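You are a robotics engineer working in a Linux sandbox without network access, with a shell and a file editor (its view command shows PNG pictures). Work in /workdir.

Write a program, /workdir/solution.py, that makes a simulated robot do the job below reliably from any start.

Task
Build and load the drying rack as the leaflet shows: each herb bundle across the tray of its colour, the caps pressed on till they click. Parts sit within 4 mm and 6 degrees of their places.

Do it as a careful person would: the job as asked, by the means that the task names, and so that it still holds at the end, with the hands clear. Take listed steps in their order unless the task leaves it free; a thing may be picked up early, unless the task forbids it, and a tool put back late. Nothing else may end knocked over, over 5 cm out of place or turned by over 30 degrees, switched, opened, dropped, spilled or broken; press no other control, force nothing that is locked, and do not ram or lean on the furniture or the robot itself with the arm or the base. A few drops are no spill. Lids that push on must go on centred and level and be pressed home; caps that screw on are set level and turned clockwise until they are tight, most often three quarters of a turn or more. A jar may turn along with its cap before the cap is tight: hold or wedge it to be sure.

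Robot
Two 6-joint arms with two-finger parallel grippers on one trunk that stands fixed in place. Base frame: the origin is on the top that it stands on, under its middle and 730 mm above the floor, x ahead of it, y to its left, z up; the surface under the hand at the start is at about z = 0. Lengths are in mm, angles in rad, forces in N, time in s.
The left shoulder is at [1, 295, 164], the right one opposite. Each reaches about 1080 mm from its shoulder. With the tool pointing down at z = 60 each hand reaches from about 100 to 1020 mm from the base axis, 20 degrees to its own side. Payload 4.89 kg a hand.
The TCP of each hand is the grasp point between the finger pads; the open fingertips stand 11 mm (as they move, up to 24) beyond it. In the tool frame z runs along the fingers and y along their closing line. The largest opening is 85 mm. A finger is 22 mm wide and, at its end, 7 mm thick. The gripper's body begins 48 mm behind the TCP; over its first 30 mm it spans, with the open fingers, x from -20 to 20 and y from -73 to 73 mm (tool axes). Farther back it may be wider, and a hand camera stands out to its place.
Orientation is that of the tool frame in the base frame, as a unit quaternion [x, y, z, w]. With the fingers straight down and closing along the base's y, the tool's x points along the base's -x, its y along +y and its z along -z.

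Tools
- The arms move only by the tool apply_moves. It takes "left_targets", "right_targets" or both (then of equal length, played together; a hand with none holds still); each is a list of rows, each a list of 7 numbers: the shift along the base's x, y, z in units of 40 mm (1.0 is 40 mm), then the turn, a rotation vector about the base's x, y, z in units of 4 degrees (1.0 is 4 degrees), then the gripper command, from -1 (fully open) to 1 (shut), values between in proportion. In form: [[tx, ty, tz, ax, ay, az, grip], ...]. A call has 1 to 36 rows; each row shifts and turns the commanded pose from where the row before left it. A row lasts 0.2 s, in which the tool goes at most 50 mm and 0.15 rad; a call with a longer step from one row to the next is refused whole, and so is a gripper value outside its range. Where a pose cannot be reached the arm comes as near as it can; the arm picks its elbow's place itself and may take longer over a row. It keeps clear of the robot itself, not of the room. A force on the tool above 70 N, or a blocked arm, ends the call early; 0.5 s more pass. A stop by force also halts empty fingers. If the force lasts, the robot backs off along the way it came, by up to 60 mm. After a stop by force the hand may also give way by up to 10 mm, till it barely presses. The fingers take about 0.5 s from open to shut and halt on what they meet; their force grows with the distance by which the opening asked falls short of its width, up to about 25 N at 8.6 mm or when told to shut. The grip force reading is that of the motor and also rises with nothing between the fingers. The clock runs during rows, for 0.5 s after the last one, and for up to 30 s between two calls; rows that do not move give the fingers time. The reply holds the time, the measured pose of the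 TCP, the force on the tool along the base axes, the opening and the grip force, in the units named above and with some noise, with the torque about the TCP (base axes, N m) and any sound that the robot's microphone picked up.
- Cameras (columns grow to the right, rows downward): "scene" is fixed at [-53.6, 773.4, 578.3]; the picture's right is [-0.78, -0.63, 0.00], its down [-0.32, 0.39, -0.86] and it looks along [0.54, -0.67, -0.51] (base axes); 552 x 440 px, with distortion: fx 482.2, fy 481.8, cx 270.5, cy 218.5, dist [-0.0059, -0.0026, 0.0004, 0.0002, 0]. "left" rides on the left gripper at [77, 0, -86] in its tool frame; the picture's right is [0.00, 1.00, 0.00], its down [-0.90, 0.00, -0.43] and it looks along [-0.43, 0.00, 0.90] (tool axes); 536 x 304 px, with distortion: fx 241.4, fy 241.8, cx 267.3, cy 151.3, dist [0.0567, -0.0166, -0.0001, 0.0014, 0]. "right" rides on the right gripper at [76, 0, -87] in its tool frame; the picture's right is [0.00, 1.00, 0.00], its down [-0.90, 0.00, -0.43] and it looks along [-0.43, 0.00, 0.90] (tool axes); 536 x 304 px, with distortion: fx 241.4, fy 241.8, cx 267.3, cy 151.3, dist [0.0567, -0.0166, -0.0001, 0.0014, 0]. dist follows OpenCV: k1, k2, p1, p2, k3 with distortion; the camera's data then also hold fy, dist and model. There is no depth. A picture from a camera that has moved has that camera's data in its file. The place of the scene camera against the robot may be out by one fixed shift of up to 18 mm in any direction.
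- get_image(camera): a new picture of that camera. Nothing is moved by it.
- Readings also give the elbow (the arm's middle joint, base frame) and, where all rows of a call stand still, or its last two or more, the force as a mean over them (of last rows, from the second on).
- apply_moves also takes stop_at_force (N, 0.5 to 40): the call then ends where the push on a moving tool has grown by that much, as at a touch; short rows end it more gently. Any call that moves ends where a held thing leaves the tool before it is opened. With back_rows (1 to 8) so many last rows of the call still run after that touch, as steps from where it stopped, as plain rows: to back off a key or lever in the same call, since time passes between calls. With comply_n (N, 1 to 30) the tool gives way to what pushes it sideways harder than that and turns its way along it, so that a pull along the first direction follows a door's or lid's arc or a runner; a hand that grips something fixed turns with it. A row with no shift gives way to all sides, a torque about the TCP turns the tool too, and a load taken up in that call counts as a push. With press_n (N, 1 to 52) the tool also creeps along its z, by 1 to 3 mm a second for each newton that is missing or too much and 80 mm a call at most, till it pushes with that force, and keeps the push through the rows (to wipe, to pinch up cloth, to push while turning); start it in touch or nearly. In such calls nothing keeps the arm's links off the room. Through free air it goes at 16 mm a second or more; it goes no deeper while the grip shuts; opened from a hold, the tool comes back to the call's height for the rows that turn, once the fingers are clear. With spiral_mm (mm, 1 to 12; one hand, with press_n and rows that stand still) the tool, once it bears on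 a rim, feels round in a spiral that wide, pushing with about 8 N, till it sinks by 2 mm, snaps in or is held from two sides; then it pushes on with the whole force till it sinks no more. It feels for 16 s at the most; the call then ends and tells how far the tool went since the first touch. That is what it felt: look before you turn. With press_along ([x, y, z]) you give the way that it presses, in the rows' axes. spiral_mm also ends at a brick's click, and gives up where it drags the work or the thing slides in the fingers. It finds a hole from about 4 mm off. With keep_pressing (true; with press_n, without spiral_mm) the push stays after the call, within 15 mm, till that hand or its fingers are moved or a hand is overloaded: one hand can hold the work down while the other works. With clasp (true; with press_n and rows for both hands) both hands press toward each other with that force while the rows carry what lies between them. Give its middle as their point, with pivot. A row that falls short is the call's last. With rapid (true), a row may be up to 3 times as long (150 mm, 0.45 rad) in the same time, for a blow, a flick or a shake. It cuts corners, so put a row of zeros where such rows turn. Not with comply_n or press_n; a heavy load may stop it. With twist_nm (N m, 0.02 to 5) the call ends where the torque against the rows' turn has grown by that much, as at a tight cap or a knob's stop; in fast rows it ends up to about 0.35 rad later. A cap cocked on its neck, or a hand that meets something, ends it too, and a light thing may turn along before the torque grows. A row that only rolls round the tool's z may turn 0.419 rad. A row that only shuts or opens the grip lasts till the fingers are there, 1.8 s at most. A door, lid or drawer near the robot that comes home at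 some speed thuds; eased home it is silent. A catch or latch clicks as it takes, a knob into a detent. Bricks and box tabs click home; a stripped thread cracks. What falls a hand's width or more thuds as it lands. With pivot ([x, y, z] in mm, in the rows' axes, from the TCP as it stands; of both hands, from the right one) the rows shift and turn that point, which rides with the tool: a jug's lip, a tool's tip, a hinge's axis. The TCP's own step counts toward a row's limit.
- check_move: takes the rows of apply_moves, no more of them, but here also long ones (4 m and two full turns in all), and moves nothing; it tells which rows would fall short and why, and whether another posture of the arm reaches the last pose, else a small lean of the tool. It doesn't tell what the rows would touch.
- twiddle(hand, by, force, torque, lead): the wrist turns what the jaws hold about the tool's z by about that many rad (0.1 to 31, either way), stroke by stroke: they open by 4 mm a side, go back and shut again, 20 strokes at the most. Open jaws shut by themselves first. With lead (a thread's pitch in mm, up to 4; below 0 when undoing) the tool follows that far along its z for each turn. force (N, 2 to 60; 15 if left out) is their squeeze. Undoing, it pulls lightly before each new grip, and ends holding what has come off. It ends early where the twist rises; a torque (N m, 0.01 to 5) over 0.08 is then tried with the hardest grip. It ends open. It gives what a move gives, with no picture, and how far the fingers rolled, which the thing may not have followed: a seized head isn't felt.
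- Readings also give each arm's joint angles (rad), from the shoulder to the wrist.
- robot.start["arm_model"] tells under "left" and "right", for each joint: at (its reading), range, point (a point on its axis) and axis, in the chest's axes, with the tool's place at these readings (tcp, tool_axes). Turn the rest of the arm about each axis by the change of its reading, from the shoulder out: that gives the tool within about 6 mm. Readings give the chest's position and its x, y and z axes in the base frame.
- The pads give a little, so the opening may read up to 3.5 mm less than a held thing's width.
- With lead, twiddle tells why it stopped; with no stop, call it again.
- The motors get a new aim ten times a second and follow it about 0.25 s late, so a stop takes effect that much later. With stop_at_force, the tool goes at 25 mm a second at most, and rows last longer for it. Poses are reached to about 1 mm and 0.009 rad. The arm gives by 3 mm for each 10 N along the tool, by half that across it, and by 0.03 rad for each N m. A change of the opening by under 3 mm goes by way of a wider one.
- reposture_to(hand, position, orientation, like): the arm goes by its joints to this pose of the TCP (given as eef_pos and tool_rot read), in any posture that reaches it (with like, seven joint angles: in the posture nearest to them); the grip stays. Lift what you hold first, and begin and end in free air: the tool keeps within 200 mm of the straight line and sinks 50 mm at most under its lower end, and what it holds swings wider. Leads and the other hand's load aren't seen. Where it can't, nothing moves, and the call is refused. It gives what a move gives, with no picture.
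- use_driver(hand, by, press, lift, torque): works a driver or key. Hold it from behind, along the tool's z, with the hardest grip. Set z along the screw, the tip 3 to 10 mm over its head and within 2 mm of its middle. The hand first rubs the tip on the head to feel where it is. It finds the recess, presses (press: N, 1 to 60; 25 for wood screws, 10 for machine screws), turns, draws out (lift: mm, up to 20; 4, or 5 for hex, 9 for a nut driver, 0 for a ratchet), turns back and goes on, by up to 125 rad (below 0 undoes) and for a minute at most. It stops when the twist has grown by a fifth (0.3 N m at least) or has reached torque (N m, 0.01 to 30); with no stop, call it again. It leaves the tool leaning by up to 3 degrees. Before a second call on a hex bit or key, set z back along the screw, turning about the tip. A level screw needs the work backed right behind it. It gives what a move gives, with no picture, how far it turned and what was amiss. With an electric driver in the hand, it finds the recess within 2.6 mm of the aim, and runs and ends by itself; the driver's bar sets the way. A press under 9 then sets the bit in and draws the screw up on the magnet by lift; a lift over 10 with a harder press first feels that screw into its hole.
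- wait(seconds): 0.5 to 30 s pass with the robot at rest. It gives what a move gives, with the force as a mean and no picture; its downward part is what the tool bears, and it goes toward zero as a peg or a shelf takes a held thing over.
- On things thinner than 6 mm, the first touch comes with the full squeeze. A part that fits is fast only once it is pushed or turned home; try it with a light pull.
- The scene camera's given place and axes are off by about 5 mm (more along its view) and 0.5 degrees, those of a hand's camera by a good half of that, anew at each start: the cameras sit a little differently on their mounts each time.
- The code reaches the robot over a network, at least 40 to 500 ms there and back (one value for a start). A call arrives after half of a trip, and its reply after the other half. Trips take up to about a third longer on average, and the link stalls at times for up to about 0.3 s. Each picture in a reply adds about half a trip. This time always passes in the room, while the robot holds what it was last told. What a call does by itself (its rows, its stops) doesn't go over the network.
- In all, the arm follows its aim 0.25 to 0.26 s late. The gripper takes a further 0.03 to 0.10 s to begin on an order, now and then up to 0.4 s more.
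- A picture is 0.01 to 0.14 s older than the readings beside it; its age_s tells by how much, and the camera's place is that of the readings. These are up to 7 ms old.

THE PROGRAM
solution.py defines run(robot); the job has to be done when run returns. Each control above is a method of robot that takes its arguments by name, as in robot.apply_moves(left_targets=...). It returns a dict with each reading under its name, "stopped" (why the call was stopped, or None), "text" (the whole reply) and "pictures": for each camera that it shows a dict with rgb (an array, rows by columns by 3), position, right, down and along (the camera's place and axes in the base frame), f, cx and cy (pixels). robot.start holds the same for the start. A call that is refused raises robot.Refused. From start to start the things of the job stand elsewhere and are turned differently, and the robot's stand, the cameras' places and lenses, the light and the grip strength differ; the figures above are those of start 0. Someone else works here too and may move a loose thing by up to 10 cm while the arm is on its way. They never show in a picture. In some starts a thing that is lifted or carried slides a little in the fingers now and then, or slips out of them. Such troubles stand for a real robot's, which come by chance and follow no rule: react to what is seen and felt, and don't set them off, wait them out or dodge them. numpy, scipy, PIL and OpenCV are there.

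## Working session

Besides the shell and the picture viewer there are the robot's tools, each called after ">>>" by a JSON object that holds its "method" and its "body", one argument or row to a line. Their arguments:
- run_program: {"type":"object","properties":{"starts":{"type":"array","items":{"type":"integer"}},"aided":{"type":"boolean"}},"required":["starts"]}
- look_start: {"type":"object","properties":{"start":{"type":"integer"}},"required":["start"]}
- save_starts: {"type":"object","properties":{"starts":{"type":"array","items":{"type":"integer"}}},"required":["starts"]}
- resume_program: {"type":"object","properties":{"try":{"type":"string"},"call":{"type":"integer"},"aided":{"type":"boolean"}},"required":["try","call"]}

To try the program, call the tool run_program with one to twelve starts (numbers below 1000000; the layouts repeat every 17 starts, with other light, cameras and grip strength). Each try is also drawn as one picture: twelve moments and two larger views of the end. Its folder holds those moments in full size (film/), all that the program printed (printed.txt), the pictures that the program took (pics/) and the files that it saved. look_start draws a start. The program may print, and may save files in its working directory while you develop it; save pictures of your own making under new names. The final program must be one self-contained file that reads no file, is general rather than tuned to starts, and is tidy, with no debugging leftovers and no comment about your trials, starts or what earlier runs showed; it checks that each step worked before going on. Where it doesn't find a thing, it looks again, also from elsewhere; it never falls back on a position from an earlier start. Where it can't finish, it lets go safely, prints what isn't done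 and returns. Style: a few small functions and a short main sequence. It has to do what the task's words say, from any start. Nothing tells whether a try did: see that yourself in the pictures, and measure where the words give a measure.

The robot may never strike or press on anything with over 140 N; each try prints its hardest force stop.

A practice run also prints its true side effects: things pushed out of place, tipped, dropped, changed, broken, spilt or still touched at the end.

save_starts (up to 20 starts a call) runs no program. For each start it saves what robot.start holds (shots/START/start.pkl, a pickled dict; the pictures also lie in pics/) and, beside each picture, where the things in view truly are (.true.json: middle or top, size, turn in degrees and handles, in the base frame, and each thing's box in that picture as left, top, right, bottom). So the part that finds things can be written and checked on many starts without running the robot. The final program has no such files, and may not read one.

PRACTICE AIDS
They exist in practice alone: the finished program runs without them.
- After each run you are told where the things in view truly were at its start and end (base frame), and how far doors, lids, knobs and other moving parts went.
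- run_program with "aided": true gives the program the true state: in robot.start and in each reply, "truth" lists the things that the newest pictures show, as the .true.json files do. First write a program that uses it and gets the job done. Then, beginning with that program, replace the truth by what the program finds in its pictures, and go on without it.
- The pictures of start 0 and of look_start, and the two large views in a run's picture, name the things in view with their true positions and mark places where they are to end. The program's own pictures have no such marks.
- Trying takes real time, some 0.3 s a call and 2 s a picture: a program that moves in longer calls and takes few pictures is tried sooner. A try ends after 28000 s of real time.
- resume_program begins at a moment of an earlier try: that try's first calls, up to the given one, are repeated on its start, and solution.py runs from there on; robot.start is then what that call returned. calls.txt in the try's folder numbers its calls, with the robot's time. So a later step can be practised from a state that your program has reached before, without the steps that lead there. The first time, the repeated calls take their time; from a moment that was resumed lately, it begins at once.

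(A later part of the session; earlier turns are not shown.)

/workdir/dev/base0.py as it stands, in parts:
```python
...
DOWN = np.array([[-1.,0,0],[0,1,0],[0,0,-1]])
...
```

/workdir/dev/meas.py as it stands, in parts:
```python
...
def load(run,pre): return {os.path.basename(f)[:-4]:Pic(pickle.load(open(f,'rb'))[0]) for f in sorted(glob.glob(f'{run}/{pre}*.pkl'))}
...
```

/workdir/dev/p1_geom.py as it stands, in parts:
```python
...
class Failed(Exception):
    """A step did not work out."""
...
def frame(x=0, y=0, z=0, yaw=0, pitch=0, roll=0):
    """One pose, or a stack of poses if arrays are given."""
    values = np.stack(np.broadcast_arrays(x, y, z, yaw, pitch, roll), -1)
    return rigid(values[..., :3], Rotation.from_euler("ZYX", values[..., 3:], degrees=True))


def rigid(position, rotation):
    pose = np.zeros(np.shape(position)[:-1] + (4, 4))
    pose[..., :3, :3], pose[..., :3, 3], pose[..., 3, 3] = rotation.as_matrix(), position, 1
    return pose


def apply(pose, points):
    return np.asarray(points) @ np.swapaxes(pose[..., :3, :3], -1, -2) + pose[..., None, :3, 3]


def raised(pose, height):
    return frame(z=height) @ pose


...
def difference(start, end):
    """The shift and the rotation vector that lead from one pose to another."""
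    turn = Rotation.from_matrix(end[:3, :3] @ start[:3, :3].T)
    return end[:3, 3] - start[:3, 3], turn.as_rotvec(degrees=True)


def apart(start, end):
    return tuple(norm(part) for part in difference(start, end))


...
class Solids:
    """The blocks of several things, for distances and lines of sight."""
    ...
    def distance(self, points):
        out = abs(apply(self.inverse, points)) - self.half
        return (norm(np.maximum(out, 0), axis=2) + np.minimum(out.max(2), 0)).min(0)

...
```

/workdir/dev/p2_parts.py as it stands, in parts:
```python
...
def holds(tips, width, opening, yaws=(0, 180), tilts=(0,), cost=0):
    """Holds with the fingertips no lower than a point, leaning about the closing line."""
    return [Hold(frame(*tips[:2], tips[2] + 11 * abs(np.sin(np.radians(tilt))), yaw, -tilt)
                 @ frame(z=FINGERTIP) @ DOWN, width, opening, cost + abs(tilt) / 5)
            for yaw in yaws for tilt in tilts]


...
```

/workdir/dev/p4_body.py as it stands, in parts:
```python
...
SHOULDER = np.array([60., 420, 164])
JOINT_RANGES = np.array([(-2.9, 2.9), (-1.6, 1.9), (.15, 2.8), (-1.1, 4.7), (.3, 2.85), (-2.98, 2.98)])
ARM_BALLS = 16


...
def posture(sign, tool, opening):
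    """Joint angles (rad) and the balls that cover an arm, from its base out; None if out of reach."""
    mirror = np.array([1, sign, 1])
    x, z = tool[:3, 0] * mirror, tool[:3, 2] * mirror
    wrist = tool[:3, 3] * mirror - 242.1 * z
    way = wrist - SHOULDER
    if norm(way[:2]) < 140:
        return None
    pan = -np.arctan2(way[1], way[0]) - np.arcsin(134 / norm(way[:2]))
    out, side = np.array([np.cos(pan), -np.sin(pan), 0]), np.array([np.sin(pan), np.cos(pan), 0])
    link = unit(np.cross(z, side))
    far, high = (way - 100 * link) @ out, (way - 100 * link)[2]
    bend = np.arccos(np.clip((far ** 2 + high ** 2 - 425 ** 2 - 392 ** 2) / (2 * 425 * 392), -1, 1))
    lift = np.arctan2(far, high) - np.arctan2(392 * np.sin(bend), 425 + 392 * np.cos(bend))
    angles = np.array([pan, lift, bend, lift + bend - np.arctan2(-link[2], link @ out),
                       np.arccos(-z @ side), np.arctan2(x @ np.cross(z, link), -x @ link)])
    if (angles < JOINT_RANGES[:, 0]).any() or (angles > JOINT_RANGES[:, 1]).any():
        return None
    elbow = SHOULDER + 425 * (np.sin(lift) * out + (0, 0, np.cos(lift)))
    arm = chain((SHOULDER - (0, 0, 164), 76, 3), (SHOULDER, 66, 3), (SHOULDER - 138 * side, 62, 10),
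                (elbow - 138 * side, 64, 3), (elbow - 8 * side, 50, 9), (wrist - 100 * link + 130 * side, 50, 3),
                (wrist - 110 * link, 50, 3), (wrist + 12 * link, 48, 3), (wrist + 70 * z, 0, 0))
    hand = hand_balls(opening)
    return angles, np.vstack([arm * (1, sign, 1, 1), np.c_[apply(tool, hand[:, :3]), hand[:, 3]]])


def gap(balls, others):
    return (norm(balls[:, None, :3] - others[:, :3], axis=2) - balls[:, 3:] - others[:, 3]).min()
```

View /tmp/a.png

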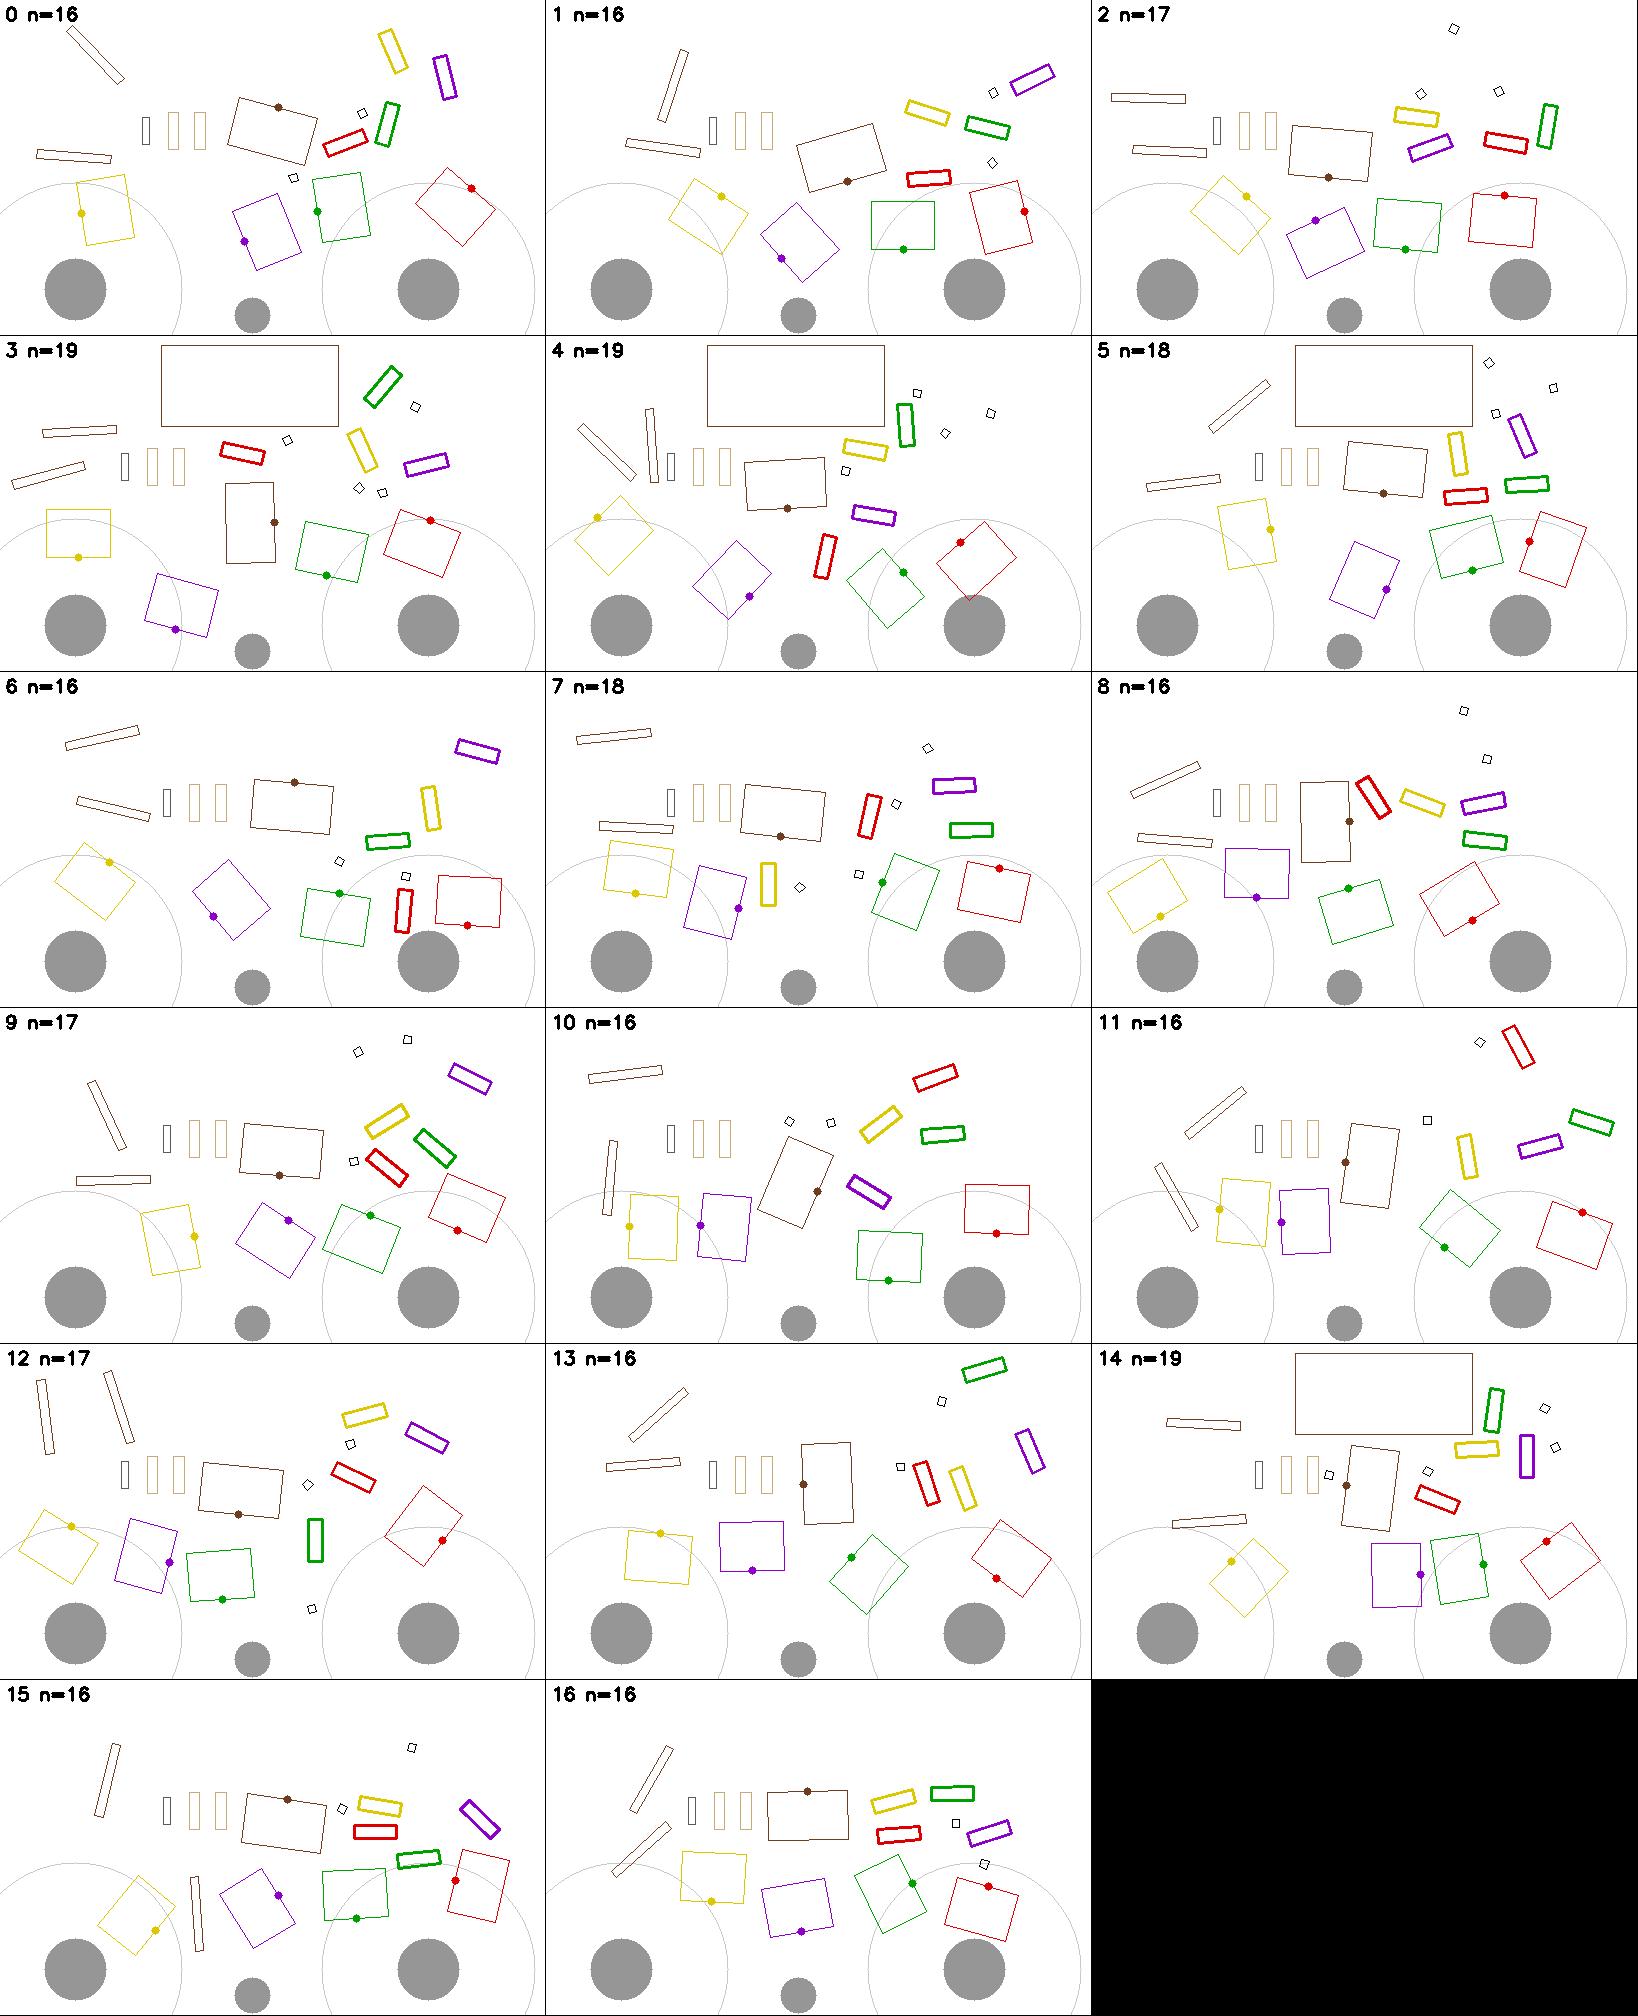

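View /workdir/start0/pics/000_scene.png

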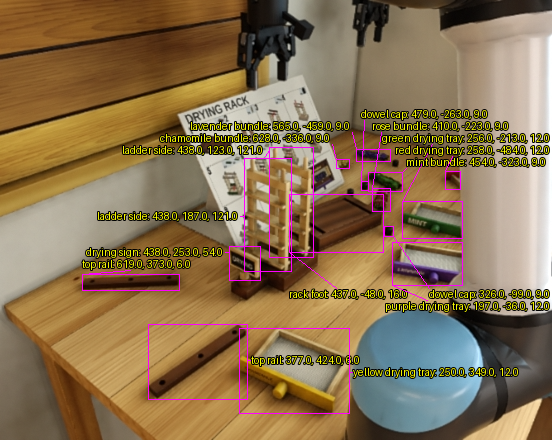

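```bash
cd /workdir; ls runs/004_start0/pics | head -50; ls runs/003_start0 runs/005_start0 runs/006_start0 runs/002_start1; ls /tmp/*.png; cat runs/006_start0/solution.py | tail -45; cat runs/006_start0/printed.txt | tail -30
```

```text
000_left.json
000_left.png
000_right.json
000_right.png
000_scene.json
000_scene.png
013_right.json
013_right.png
016_right.json
016_right.png
020_right.json
020_right.png
024_right.json
024_right.png
028_right.json
028_right.png
032_right.json
032_right.png
034_right.json
034_right.png
037_right.json
037_right.png
041_right.json
041_right.png
047_left.json
047_left.png
051_left.json
051_left.png
054_left.json
054_left.png
058_left.json
058_left.png
062_left.json
062_left.png
066_left.json
066_left.png
070_left.json
070_left.png
072_left.json
072_left.png
074_left.json
074_left.png
077_left.json
077_left.png
081_left.json
081_left.png
083_left.json
083_left.png
085_left.json
085_left.png
runs/002_start1:
pics

runs/003_start0:
a0.pkl
a1.pkl
b0.pkl
b1.pkl
b2.pkl
b3.pkl
b4.pkl
b5.pkl
b6.pkl
b7.pkl
calls.txt
film
film.png
pics
printed.txt
solution.py

runs/005_start0:
calls.txt
film
film.png
pics
printed.txt
r_after.pkl
r_foot_above.pkl
r_foot_in.pkl
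r_grip0.pkl
r_grip10.pkl
r_grip21.pkl
r_grip40.pkl
r_grip60.pkl
solution.py

runs/006_start0:
calls.txt
film
film.png
l_g0.pkl
l_g1.pkl
l_g2.pkl
l_g3.pkl
l_g4.pkl
l_g5.pkl
l_pole0.pkl
l_pole1.pkl
pics
printed.txt
r_x.pkl
r_x1.pkl
r_x2.pkl
r_x3.pkl
solution.py
/tmp/a.png
/tmp/b.png
/tmp/c.png
/tmp/caps0.png
/tmp/caps1.png
/tmp/caps10.png
/tmp/caps11.png
/tmp/caps12.png
/tmp/caps13.png
/tmp/caps14.png
/tmp/caps15.png
/tmp/caps16.png
/tmp/caps2.png
/tmp/caps3.png
/tmp/caps4.png
/tmp/caps5.png
/tmp/caps6.png
/tmp/caps7.png
/tmp/caps8.png
/tmp/caps9.png
/tmp/m_left0.png
/tmp/m_left1.png
/tmp/m_left2.png
/tmp/m_scene0.png
/tmp/m_scene1.png
/tmp/m_scene2.png
    q0 = -np.arctan2(d[1],d[0])-np.arctan2(134,np.sqrt(r2))
    e = np.array([np.cos(q0),-np.sin(q0),0]); n = np.array([np.sin(q0),np.cos(q0),0])
    u = unit(np.cross(z,n)); w = d-100*u
    a,b = w@e, w[2]
    c = (a*a+b*b-425**2-392**2)/(2*425*392)
    if abs(c)>1: return None
    q3 = np.arccos(c); q1 = np.arctan2(a,b)-np.arctan2(392*np.sin(q3),425+392*c)
    q4 = q1+q3-np.arctan2(-u[2],u@e)
    return np.array([q0,q1,0,q3,q4,np.arccos(-z@n),np.arctan2(R[:,0]@np.cross(z,u),-R[:,0]@u)])
def tool(yaw, tilt=0):
    """yaw 0: camera on the -x side looking to +x; tilt>0 points the fingers the way the camera looks"""
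    return rot('z',yaw)@rot('y',-tilt)@DOWN

def run(robot):
    L = Arm(robot,'left'); Rr = Arm(robot,'right')
    np.set_printoptions(precision=3,suppress=True,linewidth=200)
    def mv(A,d,a=(0,0,0),n=1,z=0,**kw):
        r=A.read(robot.apply_moves(**{A.side+'_targets':[[*[float(x)/40/n for x in d],*[float(x)/4/n for x in a],A.grip]]*n+[[0,0,0,0,0,0,A.grip]]*z},**kw))
        return r
    def grip(A,w):
        A.grip=1-2*w/85; r=mv(A,(0,0,0))
    A=Rr
    cp,cR=A.p.copy(),A.R.copy()
    def step(d,a=(0,0,0),n=1,z=0):
        nonlocal cp,cR
        cp=cp+d; cR=Rot.from_rotvec(np.radians(a)).as_matrix()@cR
        mv(A,d,a,n,z)
        print(d,a,'perr',(A.p-cp).round(1),'aerr',np.degrees(Rot.from_matrix(A.R@cR.T).as_rotvec()).round(2),'qerr mrad',np.delete((A.q-ik(A.side,cp,cR))*1000,2).round(1), np.delete(A.q,2))
    step((-180,260,0),n=8)
    for i in range(3): step((0,0,0))
    for d in [(.3,0,0)]*8+[(-.3,0,0)]*8+[(0,.3,0)]*8: step(d)
    for d in [(5,0,0),(-5,0,0),(0,5,0),(0,-5,0),(0,0,5),(0,0,-5),(3,3,3),(-3,-3,-3),(0,0,20),(0,0,-20),(0,0,20),(0,0,-20)]: step(d,z=2)
    for a in [(2,0,0),(-2,0,0),(0,2,0),(0,-2,0),(0,0,2),(0,0,-2),(0,0,.3),(0,0,.3),(0,0,.3)]: step((0,0,0),a,z=2)
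    # look at the right gripper with the left camera
    L.go(L.p+[0,0,60])
    L.go([400,100,420],tool(-90))
    Rr.go([380,-200,300],tool(0)); Rr.shot('r_x')
    L.view([380,-200,360],tool(-90,55),260,'l_g0')
    Rr.go([380,-200,300],tool(-90)); Rr.shot('r_x1'); L.shot('l_g1'); 
    Rr.go([380,-200,300],tool(90)); Rr.shot('r_x2'); L.shot('l_g2');  grip(Rr,21); Rr.shot('r_x3'); L.shot('l_g3')
    L.view([380,-200,300],tool(-90,55),170,'l_g4')
    grip(Rr,0); L.shot('l_g5')
    Rr.go([400,-450,350],tool(0))
    L.go([400,0,400],tool(-90)); L.go([380,0,300],tool(-179,20)); L.shot('l_pole0')
    L.go([150,100,350],tool(-110,10)); L.shot('l_pole1')
(0, 5, 0) (0, 0, 0) perr [0.5 0.2 0.4] aerr [0. 0. 0.] qerr mrad [ 1.1  2.  -1.8  0.2  0.2  1.1] [ 0.278 -0.176  1.763  1.587  1.571  0.278]
(0, -5, 0) (0, 0, 0) perr [ 0.7 -0.4 -1. ] aerr [0. 0. 0.] qerr mrad [-1.3  1.9  1.6  2.5  0.2 -1.3] [ 0.264 -0.183  1.772  1.588  1.571  0.264]
(0, 0, 5) (0, 0, 0) perr [ 0.7 -0.3 -0.7] aerr [0. 0. 0.] qerr mrad [-1.3  2.   1.3  1.3  0.2 -1.3] [ 0.264 -0.183  1.759  1.574  1.571  0.264]
(0, 0, -5) (0, 0, 0) perr [ 0.7  0.1 -0.2] aerr [0. 0. 0.] qerr mrad [-0.3  1.9 -0.4  1.5  0.2 -0.3] [ 0.265 -0.183  1.77   1.587  1.571  0.265]
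(3, 3, 3) (0, 0, 0) perr [ 0.3  0.8 -0.3] aerr [0. 0. 0.] qerr mrad [ 1.7  1.6 -0.4  1.2  0.2  1.7] [ 0.272 -0.173  1.754  1.581  1.571  0.272]
(-3, -3, -3) (0, 0, 0) perr [ 1.  -0.4 -0.3] aerr [0. 0. 0.] qerr mrad [-1.3  1.9 -0.4  1.5  0.2 -1.3] [ 0.264 -0.183  1.77   1.587  1.571  0.264]
(0, 0, 20) (0, 0, 0) perr [ 0.4 -1.4 -0.2] aerr [0. 0. 0.] qerr mrad [-3.3 -0.6  2.   1.5  0.2 -3.3] [ 0.262 -0.185  1.721  1.536  1.571  0.262]
(0, 0, -20) (0, 0, 0) perr [ 0.3 -0.6 -0.5] aerr [0. 0. 0.] qerr mrad [-1.3 -0.1  1.6  1.5  0.2 -1.3] [ 0.264 -0.185  1.772  1.587  1.571  0.264]
(0, 0, 20) (0, 0, 0) perr [ 0.9 -0.  -0.6] aerr [0. 0. 0.] qerr mrad [-0.3  1.4  0.   1.5  0.2 -0.3] [ 0.265 -0.183  1.719  1.536  1.571  0.265]
(0, 0, -20) (0, 0, 0) perr [0.8 1.  0. ] aerr [0. 0. 0.] qerr mrad [ 1.7  2.9 -2.4  1.5  0.2  1.7] [ 0.267 -0.182  1.768  1.587  1.571  0.267]
(0, 0, 0) (2, 0, 0) perr [1.3 1.3 0.7] aerr [-0.17  0.23  0.  ] qerr mrad [ 4.6  8.4 -9.1 -4.1  2.1  4.5] [ 0.25  -0.188  1.773  1.59   1.539  0.25 ]
(0, 0, 0) (-2, 0, 0) perr [0.5 1.1 0.8] aerr [0. 0. 0.] qerr mrad [ 1.7  1.9 -4.4 -0.5  0.2  1.7] [ 0.267 -0.183  1.766  1.585  1.571  0.267]
(0, 0, 0) (0, 2, 0) perr [0.6 1.2 0.7] aerr [0.   0.06 0.  ] qerr mrad [ 2.   3.  -3.7 -1.9  0.2  2.1] [ 0.262 -0.164  1.744  1.545  1.562  0.262]
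(0, 0, 0) (0, -2, 0) perr [0.4 0.1 0.8] aerr [0. 0. 0.] qerr mrad [-0.3 -0.1 -0.4 -0.5  0.2 -0.3] [ 0.265 -0.185  1.77   1.585  1.571  0.265]
(0, 0, 0) (0, 0, 2) perr [1.1 0.7 0.5] aerr [ 0.   -0.   -0.17] qerr mrad [-0.3  2.9 -2.4  1.5  0.2  3.6] [ 0.265 -0.182  1.768  1.587  1.571  0.234]
(0, 0, 0) (0, 0, -2) perr [ 0.6  0.4 -0.2] aerr [-0.    0.    0.23] qerr mrad [-0.3  1.9 -0.4  1.5  0.2 -3.3] [ 0.265 -0.183  1.77   1.587  1.571  0.262]
(0, 0, 0) (0, 0, 0.3) perr [ 0.6  0.4 -0.2] aerr [ 0.   -0.   -0.07] qerr mrad [-0.3  1.9 -0.4  1.5  0.2  2. ] [ 0.265 -0.183  1.77   1.587  1.571  0.262]
(0, 0, 0) (0, 0, 0.3) perr [0.3 0.8 0.3] aerr [-0.    0.    0.09] qerr mrad [ 1.7  1.9 -0.4  1.5  0.2  0.2] [ 0.267 -0.183  1.77   1.587  1.571  0.255]
(0, 0, 0) (0, 0, 0.3) perr [0.3 0.8 0.3] aerr [ 0.   -0.   -0.21] qerr mrad [ 1.7  1.9 -0.4  1.5  0.2  5.4] [ 0.267 -0.183  1.77   1.587  1.571  0.255]
left go [559.6  37.8 389.4] -> [560.1  37.1 391.4] aerr [0.  0.1 0. ] [0.44  0.307 0.    1.1   1.408 1.571 0.44 ] [ 0.2  0.9 -0.7] []
left go [400 100 420] -> [399.8  99.6 417.2] aerr [-0.1  0.1 -0.2] [ 0.466 -0.089  0.     1.477  1.388  1.574 -1.101] [-0.4 -0.1  0.2] []
right go [ 380 -200  300] -> [ 379.1 -202.4  298.5] aerr [-0.1  0.  -0.2] [ 0.243 -0.309  0.     1.951  1.642  1.569  0.239] [0.3 0.  0.6] []
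left go [380.  -58.2 416.5] -> [380.  -58.2 416.7] aerr [-0.6  0.1  0.3] [ 0.4   -0.161  0.     1.922  2.257  0.721 -0.949] [-0.8  0.5  0.6] []
right go [ 380 -200  300] -> [ 381.6 -197.4  300.8] aerr [-0.1 -0.2  0.2] [ 0.255 -0.293  0.     1.936  1.639  1.569  1.829] [-0.6 -0.4  0.7] []
right go [ 380 -200  300] -> [ 380.9 -201.3  301.1] aerr [  -0.3    0.1 -108.6] [ 0.243 -0.302  0.     1.941  1.635  1.566  3.06 ] [ 0.  -0.3 -0.7] []
left go [ 380.  -147.   341.7] -> [ 380.3 -145.6  341.4] aerr [ 0.2  0.  -0.1] [ 0.574  0.086  0.     1.934  2.684  0.812 -0.719] [ 0.1 -0.2 -0.5] []
right go [ 400 -450  350] -> [ 400.7 -449.8  348.8] aerr [ 0.2  0.  -0.1] [-0.487 -0.426  0.     1.895  1.471  1.574 -0.489] [-0.3  0.1  0.1] []
left go [400   0 400] -> [400.2  -0.6 401.1] aerr [ 0.5 -0.2  0. ] [ 0.637  0.082  0.     1.347  1.433  1.562 -0.934] [0.7 0.6 0. ] []
left go [380   0 300] -> [377.7  -0.  299.6] aerr [ 0.1  0.3 -0.2] [ 0.574  0.176  0.     1.463  1.353  1.379 -2.576] [ 0.1 -0.5  0.2] []
left go [150 100 350] -> [150.   99.9 348.5] aerr [ 0.3 -0.  -0.1] [ 0.747 -0.548  0.     1.983  1.506  1.407 -1.166] [0.  1.3 0. ] []
```

```bash
cd /workdir; python3 - <<'E'
import pickle,cv2,numpy as np,glob
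ims=[]
for f in ['004_start0/l_lad0','004_start0/l_lad2','004_start0/l_sign0','004_start0/r_cap0','004_start0/l_tray2','004_start0/r_bun0','004_start0/l_rail0','005_start0/r_foot_above','003_start0/b3']:
    ims.append(pickle.load(open(f'runs/{f}.pkl','rb'))[0]['rgb'][...,::-1])
cv2.imwrite('/tmp/a.png',np.vstack([np.hstack(ims[i:i+3]) for i in (0,3,6)]))
E
```

```text
(no output)
```

View /tmp/a.png

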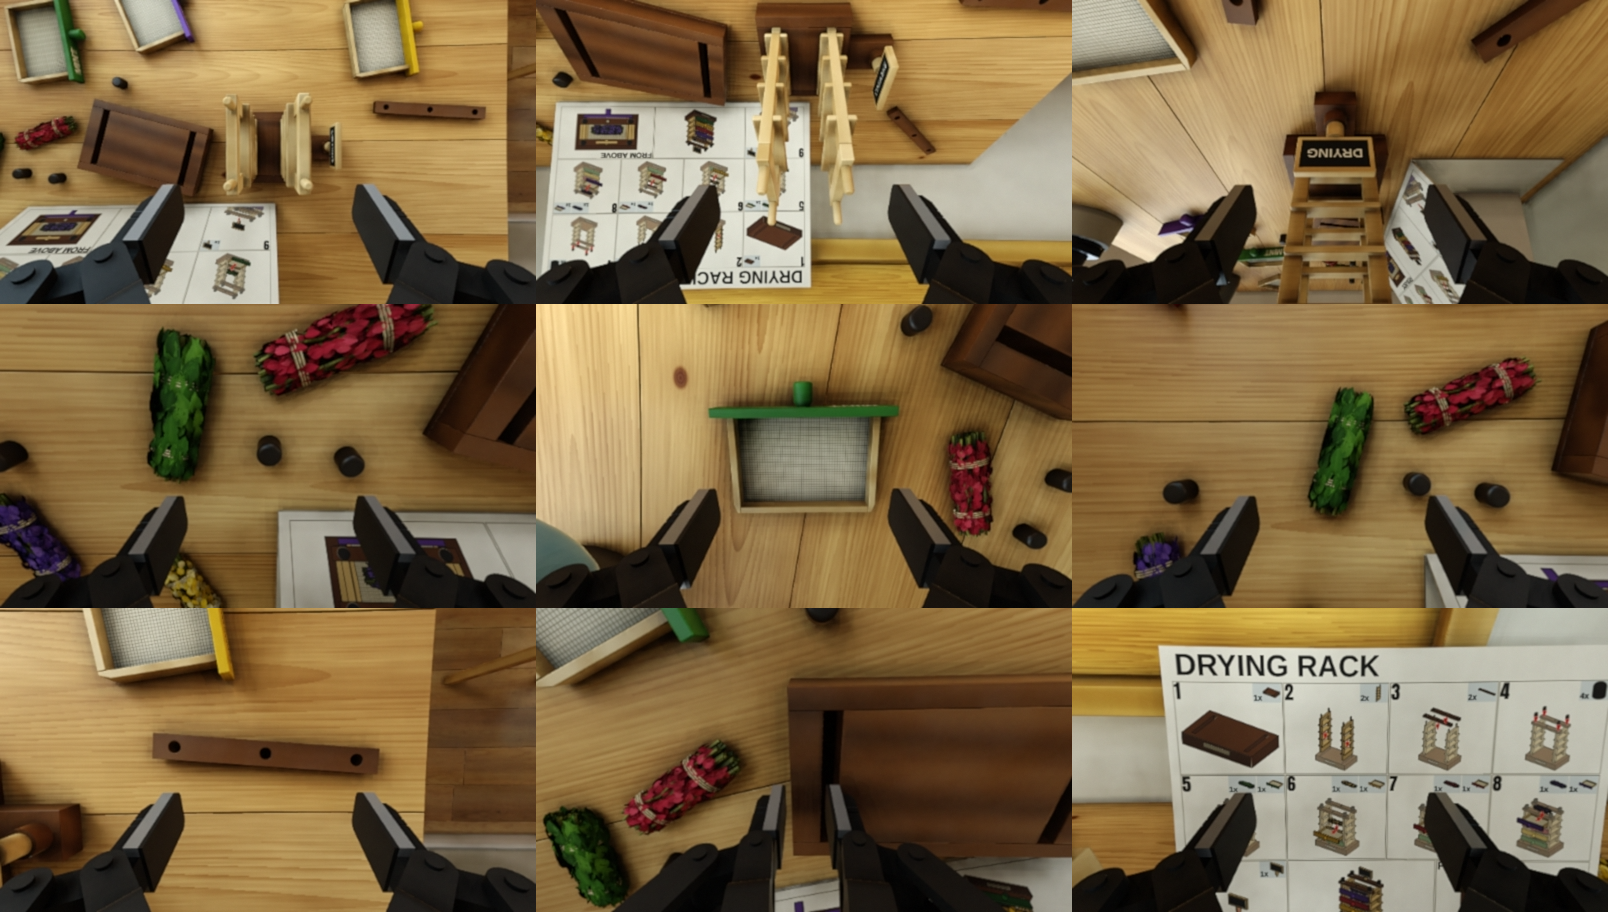

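```bash
cd /workdir/dev; cat > p5_move.py <<'E'
def line(start, end, step=40):
    """Poses along a straight way, without its start."""
    shift, turn = difference(start, end)
    count = int(np.ceil(max(norm(shift) / step, norm(turn) / 7, 1)))
    shares = np.arange(1, count + 1)[:, None] / count
    return list(rigid(start[:3, 3] + shares * shift,
                      Rotation.from_rotvec(shares * turn, degrees=True) * Rotation.from_matrix(start[:3, :3])))


def arc(sign, start, end, long_way):
    """Poses along a swing round an arm's base; a load that is level at both ends stays level."""
    *_, z, w = Rotation.from_matrix(end[:3, :3] @ start[:3, :3].T).as_quat(canonical=True)
    twist = np.degrees(2 * np.arctan2(z, w))
    twist -= long_way * np.copysign(360, twist)
    base = frame(*SHOULDER[:2] * (1, sign))
    a, b = inv(base) @ start, inv(base) @ end
    first, last = (np.degrees(np.arctan2(pose[1, 3], pose[0, 3])) for pose in (a, b))
    shift, lean = difference(frame(yaw=-first) @ a, frame(yaw=-last) @ b)[0], difference(a, frame(yaw=-twist) @ b)[1]
    length = norm(shift) + np.radians(abs(last - first)) * max(norm(a[:2, 3]), norm(b[:2, 3]))
    shares = np.linspace(0, 1, int(max(length / 40, (abs(twist) + norm(lean)) / 7)) + 2)[1:]
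    places = apply(frame(yaw=shares * (last - first)), [a[:3, 3]])[:, 0] + (
        apply(frame(yaw=first + shares * (last - first)), [shift])[:, 0] * shares[:, None])
    turns = (Rotation.from_euler("z", shares[:, None] * twist, degrees=True)
             * Rotation.from_rotvec(shares[:, None] * lean, degrees=True) * Rotation.from_matrix(a[:3, :3]))
    return list(base @ rigid(places, turns))


class Arm:
    """One arm with its hand, its camera and what it holds."""

    def __init__(self, robot, side):
        self.robot, self.side, self.sign = robot, side, 1 if side == "left" else -1
        self.mount, self.opening, self.load, self.grasp = np.eye(4), 85, None, None
        self.home = frame(400, 440 * self.sign, 380) @ DOWN
        self.read(robot.start)

    def read(self, reply):
        self.pose = rigid(reply[self.side + "_eef_pos"], Rotation.from_quat(reply[self.side + "_tool_rot"]))
        self.width, self.force = reply[self.side + "_gripper_width"], np.array(reply[self.side + "_ft_force"])
        if self.load:
            self.load.pose = self.pose @ self.grasp
        return reply

    def balls(self):
        return posture(self.sign, self.pose, self.width)[1]

    def rows(self, poses):
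        """The rows for apply_moves, in calls of a permitted length."""
        rows = [[*map(float, shift / 40), *map(float, turn / 4), float(1 - self.opening / 42.5)]
                for shift, turn in map(difference, [self.pose, *poses], poses)]
        return [{self.side + "_targets": rows[first:first + 36]} for first in range(0, len(rows), 36)]

    def follow(self, poses, **options):
        for rows in self.rows(poses):
            reply = self.read(self.robot.apply_moves(**rows, **options))
            if reply["stopped"]:
                break
        return reply

    def move(self, poses):
        """Goes along a free way and comes to rest."""
        reply = self.follow([*poses, poses[-1]])
        if reply["stopped"] or apart(self.pose, poses[-1])[0] > 15:
            raise Failed(f"the {self.side} arm did not get through: {reply['stopped']}")

    def settle(self, pose, tolerance=.5):
        for _ in range(6):
            shift, turn = apart(self.pose, pose)
            if shift < tolerance and turn < tolerance / 2:
                return
            self.move(line(self.pose, pose))

    def touch(self, pose, force, step=5):
        """Goes gently towards a pose; tells whether something was met on the way."""
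        return bool(self.follow(line(self.pose, pose, step), stop_at_force=force)["stopped"])

    def grip(self, opening):
        self.opening = opening
        self.follow([self.pose])


class Space:
    """Where an arm, with a given opening and load, stays clear of everything."""

    def __init__(self, scene, arm, opening, load=None, grasp=None, ignore=()):
        self.sign, self.opening, self.other = arm.sign, opening, scene.other(arm)
        self.solids = Solids(scene.besides(load, *ignore))
        self.other = posture(-arm.sign, self.other.home, 85)[1]
        self.cargo = apply(grasp, load.kind.hull) if load else None

    def room(self, tool):
        angles, balls = posture(self.sign, tool, self.opening)
        if not in_range(angles):
            return -np.inf
        moving = balls[3:]
        rooms = [(self.solids.distance(moving[:, :3]) - moving[:, 3] - np.where(moving[:, 3] > 45, 10, 0)).min(),
                 (moving[:, 2] - moving[:, 3]).min() + 4, gap(moving, self.other) - 25,
                 99 if gap(balls[28:], balls[:16]) > 25 else -np.inf]
        if self.cargo is not None:
            cargo = apply(tool, self.cargo)
            rooms += [self.solids.distance(cargo).min(), cargo[:, 2].min() + 4,
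                      gap(np.c_[cargo, 0 * cargo[:, 0]], np.vstack([balls[2:25], self.other[2:]]))]
        return min(rooms)

    def clear(self, poses, margin):
        return all(self.room(pose) >= margin for pose in poses[::-4] + poses)

    def routes(self, start, end):
        """Free ways up, across and down: plain ones first, then by random stops."""
        snug = min(3, self.room(start) - 1, self.room(end) - 1)
        for attempt in range(150):
            level = max(start[2, 3], end[2, 3]) + 40 * (attempt // 2)
            rises = (level - start[2, 3], level - end[2, 3]) if attempt < 14 else RANDOM.uniform(0, 250, 2)
            stops = [raised(start, rises[0]), raised(end, rises[1])]
            if attempt >= 30:
                x, y, z, yaw = RANDOM.uniform((280, 0, 150, -180), (520, 450, 480, 180))
                stops.insert(1, frame(x, self.sign * y, z, yaw) @ frame(*-start[:3, 3]) @ start)
            across = [pose for a, b in zip(stops, stops[1:])
                      for pose in arc(self.sign, a, b, attempt % 2 if attempt < 30 else RANDOM.integers(2))]
            up, down = line(start, stops[0]), line(stops[-1], end)
            if self.clear([stops[0], *across], 18) and self.clear(up + down, snug):
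                yield up + across + down


E
python3 - <<'E'
import re
s=open('p4_body.py').read()
s=s.replace('ARM_BALLS = 16\n','')
s=s.replace('''    """Joint angles (rad) and the balls that cover an arm, from its base out; None if out of reach."""''','''    """Joint angles (rad) and the balls that cover an arm, from its base out."""''')
s=s.replace('''    if norm(way[:2]) < 140:
        return None
    pan = -np.arctan2(way[1], way[0]) - np.arcsin(134 / norm(way[:2]))
''','''    pan = -np.arctan2(way[1], way[0]) - np.arcsin(min(134 / norm(way[:2]), 1))
''')
s=s.replace('''    if (angles < JOINT_RANGES[:, 0]).any() or (angles > JOINT_RANGES[:, 1]).any():
        return None
''','')
s=s.replace('''def gap(balls''','''def in_range(angles):
    return ((JOINT_RANGES[:, 0] < angles) & (angles < JOINT_RANGES[:, 1])).all()


def gap(balls''')
open('p4_body.py','w').write(s)
E
python3 - <<'E'
import pickle,numpy as np
d=pickle.load(open('/workdir/runs/007_start4/rs0.pkl','rb'))
print({k:v for k,v in d[0].items() if k!='rgb'}); print(d[4]['text']); print(d[3][0])
s=pickle.load(open('/workdir/shots/4/start.pkl','rb')); print([(j['at'],j['range']) for j in s['arm_model']['left']['joints']] if 'joints' in s['arm_model']['left'] else s['arm_model']['left'])
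for k in range(17):
    s=pickle.load(open(f'/workdir/shots/{k}/start.pkl','rb')); print(k,s['left_eef_pos'],s['right_eef_pos'],s['left_tool_rot'],s['right_tool_rot'])
E
```

```text
{'position': array([ 503.2, -399.3,  451.3]), 'right': array([2.9e-03, 1.0e+00, 6.0e-04]), 'down': array([ 0.9999, -0.0029,  0.0117]), 'along': array([ 1.170e-02,  6.000e-04, -9.999e-01]), 'f': 241.4, 'cx': 267.3, 'cy': 151.3, 'fy': 241.8, 'dist': array([ 0.0567, -0.0166, -0.0001,  0.0014,  0.    ]), 'model': 'radial', 'age_s': 0.073}
clock: 5.9
left_eef_pos: [450.9, 431.2, 357.6]
left_tool_rot: [0.0, 1.0, 0.0, 0.0]
left_ft_force: [-0.5, -0.9, -0.5]
left_wrist_torque: [0.03, 0.03, 0.03]
left_gripper_width: 85.3
left_grip_force: 0.0
left_joint angles: [-0.379, -0.295, 0.0, 1.792, 1.497, 1.571, -0.379]
left_elbow: [-50.1, 368.2, 569.3]
right_eef_pos: [535.0, -399.6, 340.8]
right_tool_rot: [0.001, 0.977, 0.001, -0.214]
right_ft_force: [-0.1, -0.5, -0.8]
right_wrist_torque: [0.0, -0.05, -0.01]
right_gripper_width: 85.1
right_grip_force: 0.0
right_joint angles: [-0.201, 0.185, 0.0, 1.335, 1.094, 1.651, -0.18]
right_elbow: [139.1, -428.8, 582.1]
right joints allow a turn about the tool's z of: [3.142, -2.793]
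chest position: [0.0, -0.1, 164.1]
chest axes: [[1.0, 0.0, 0.0], [0.0, 1.0, 0.0], [0.0, 0.0, 1.0]]
{'name': 'rack foot', 'centre': [397.0, 29.0, 16.0], 'size': [190.0, 116.0, 32.0], 'yaw': -87.0, 'tilt': 0, 'foot_top_z': [0.0, 32.0]}
{'at': [0.09529, -0.04835, 0.0, 1.85459, 1.80642, 1.57062, 0.09495], 'range': [[-2.96706, 2.96706], [-1.65806, 1.95477], [0.0, 0.0], [0.03491, 2.86234], [-1.15192, 4.76475], [-2.96706, 2.96706], [-3.05433, 3.05433]], 'point': [[60.0, 420.0, 0.0], [46.9, 282.6, 0.0], [46.9, 282.6, 0.0], [38.9, 415.0, 424.5], [418.3, 378.7, 333.1], [406.2, 252.3, 333.1], [505.8, 242.8, 233.1]], 'axis': [[0.0, 0.0, -1.0], [0.0951, 0.9955, 0.0], [0.0, 0.0, 0.0], [0.0951, 0.9955, 0.0], [-0.0951, -0.9955, 0.0], [0.9955, -0.0951, 0.0002], [-0.0002, 0.0001, 1.0]], 'slides': [False, False, False, False, False, False, False], 'tcp': [505.8, 242.8, 91.1], 'tool_axes': [[-1.0, 0.0003, -0.0002], [0.0002, 1.0, -0.0001], [0.0002, -0.0001, -1.0]]}
0 [559.6, 37.8, 329.4] [604.2, -444.6, 333.9] [0.0, 1.0, 0.0, 0.0] [0.0, 1.0, 0.0, 0.0]
1 [551.8, 100.1, 272.0] [566.1, -565.8, 297.3] [0.0, 1.0, 0.0, 0.0] [0.0, 1.0, 0.0, 0.001]
2 [623.8, 223.3, 321.0] [629.7, -318.7, 278.1] [0.0, 1.0, 0.0, 0.0] [0.0, 1.0, 0.0, 0.0]
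3 [552.7, 95.1, 310.0] [658.3, -389.6, 281.5] [0.0, 1.0, 0.0, 0.0] [0.0, 1.0, -0.001, 0.0]
4 [505.9, 242.8, 255.2] [634.9, -243.7, 263.1] [0.0, 1.0, 0.0, 0.0] [0.0, 1.0, 0.0, 0.0]
5 [473.4, 35.9, 297.6] [557.4, -478.4, 292.3] [0.0, 1.0, 0.0, 0.0] [0.0, 1.0, 0.0, 0.0]
6 [474.1, -26.2, 264.7] [512.8, -511.9, 278.8] [0.0, 1.0, 0.0, 0.0] [0.0, 1.0, 0.0, 0.0]
7 [573.1, 366.3, 247.1] [636.1, -217.5, 250.6] [0.0, 1.0, 0.0, 0.0] [0.0, 1.0, 0.0, 0.0]
8 [548.7, 117.4, 292.6] [540.6, -369.3, 329.2] [0.0, 1.0, 0.0, 0.0] [0.0, 1.0, -0.002, 0.001]
9 [551.6, 101.7, 267.3] [571.8, -473.2, 273.8] [0.0, 1.0, 0.0, 0.0] [0.001, 1.0, 0.0, 0.0]
10 [540.1, 152.0, 271.8] [617.0, -400.7, 314.2] [0.0, 1.0, 0.0, 0.0] [0.0, 1.0, -0.001, 0.0]
11 [559.7, 40.1, 338.3] [452.2, -554.2, 312.3] [0.0, 1.0, 0.0, 0.0] [0.001, 1.0, 0.0, 0.001]
12 [543.0, 140.7, 349.4] [634.6, -401.9, 271.9] [0.0, 1.0, 0.0, 0.0] [0.0, 1.0, -0.001, 0.0]
13 [472.9, -41.9, 293.5] [423.9, -431.5, 287.6] [0.0, 1.0, 0.0, 0.0] [0.0, 1.0, 0.0, 0.0]
14 [557.0, 67.5, 337.3] [580.9, -448.2, 348.3] [0.0, 1.0, 0.0, 0.0] [0.001, 1.0, 0.0, 0.0]
15 [559.1, 47.4, 307.7] [555.2, -518.6, 259.1] [0.0, 1.0, 0.0, 0.0] [0.0, 1.0, 0.0, 0.0]
16 [558.4, 53.7, 333.4] [467.2, -310.3, 341.6] [0.0, 1.0, 0.0, 0.0] [0.0, 1.0, 0.0, 0.0]
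```

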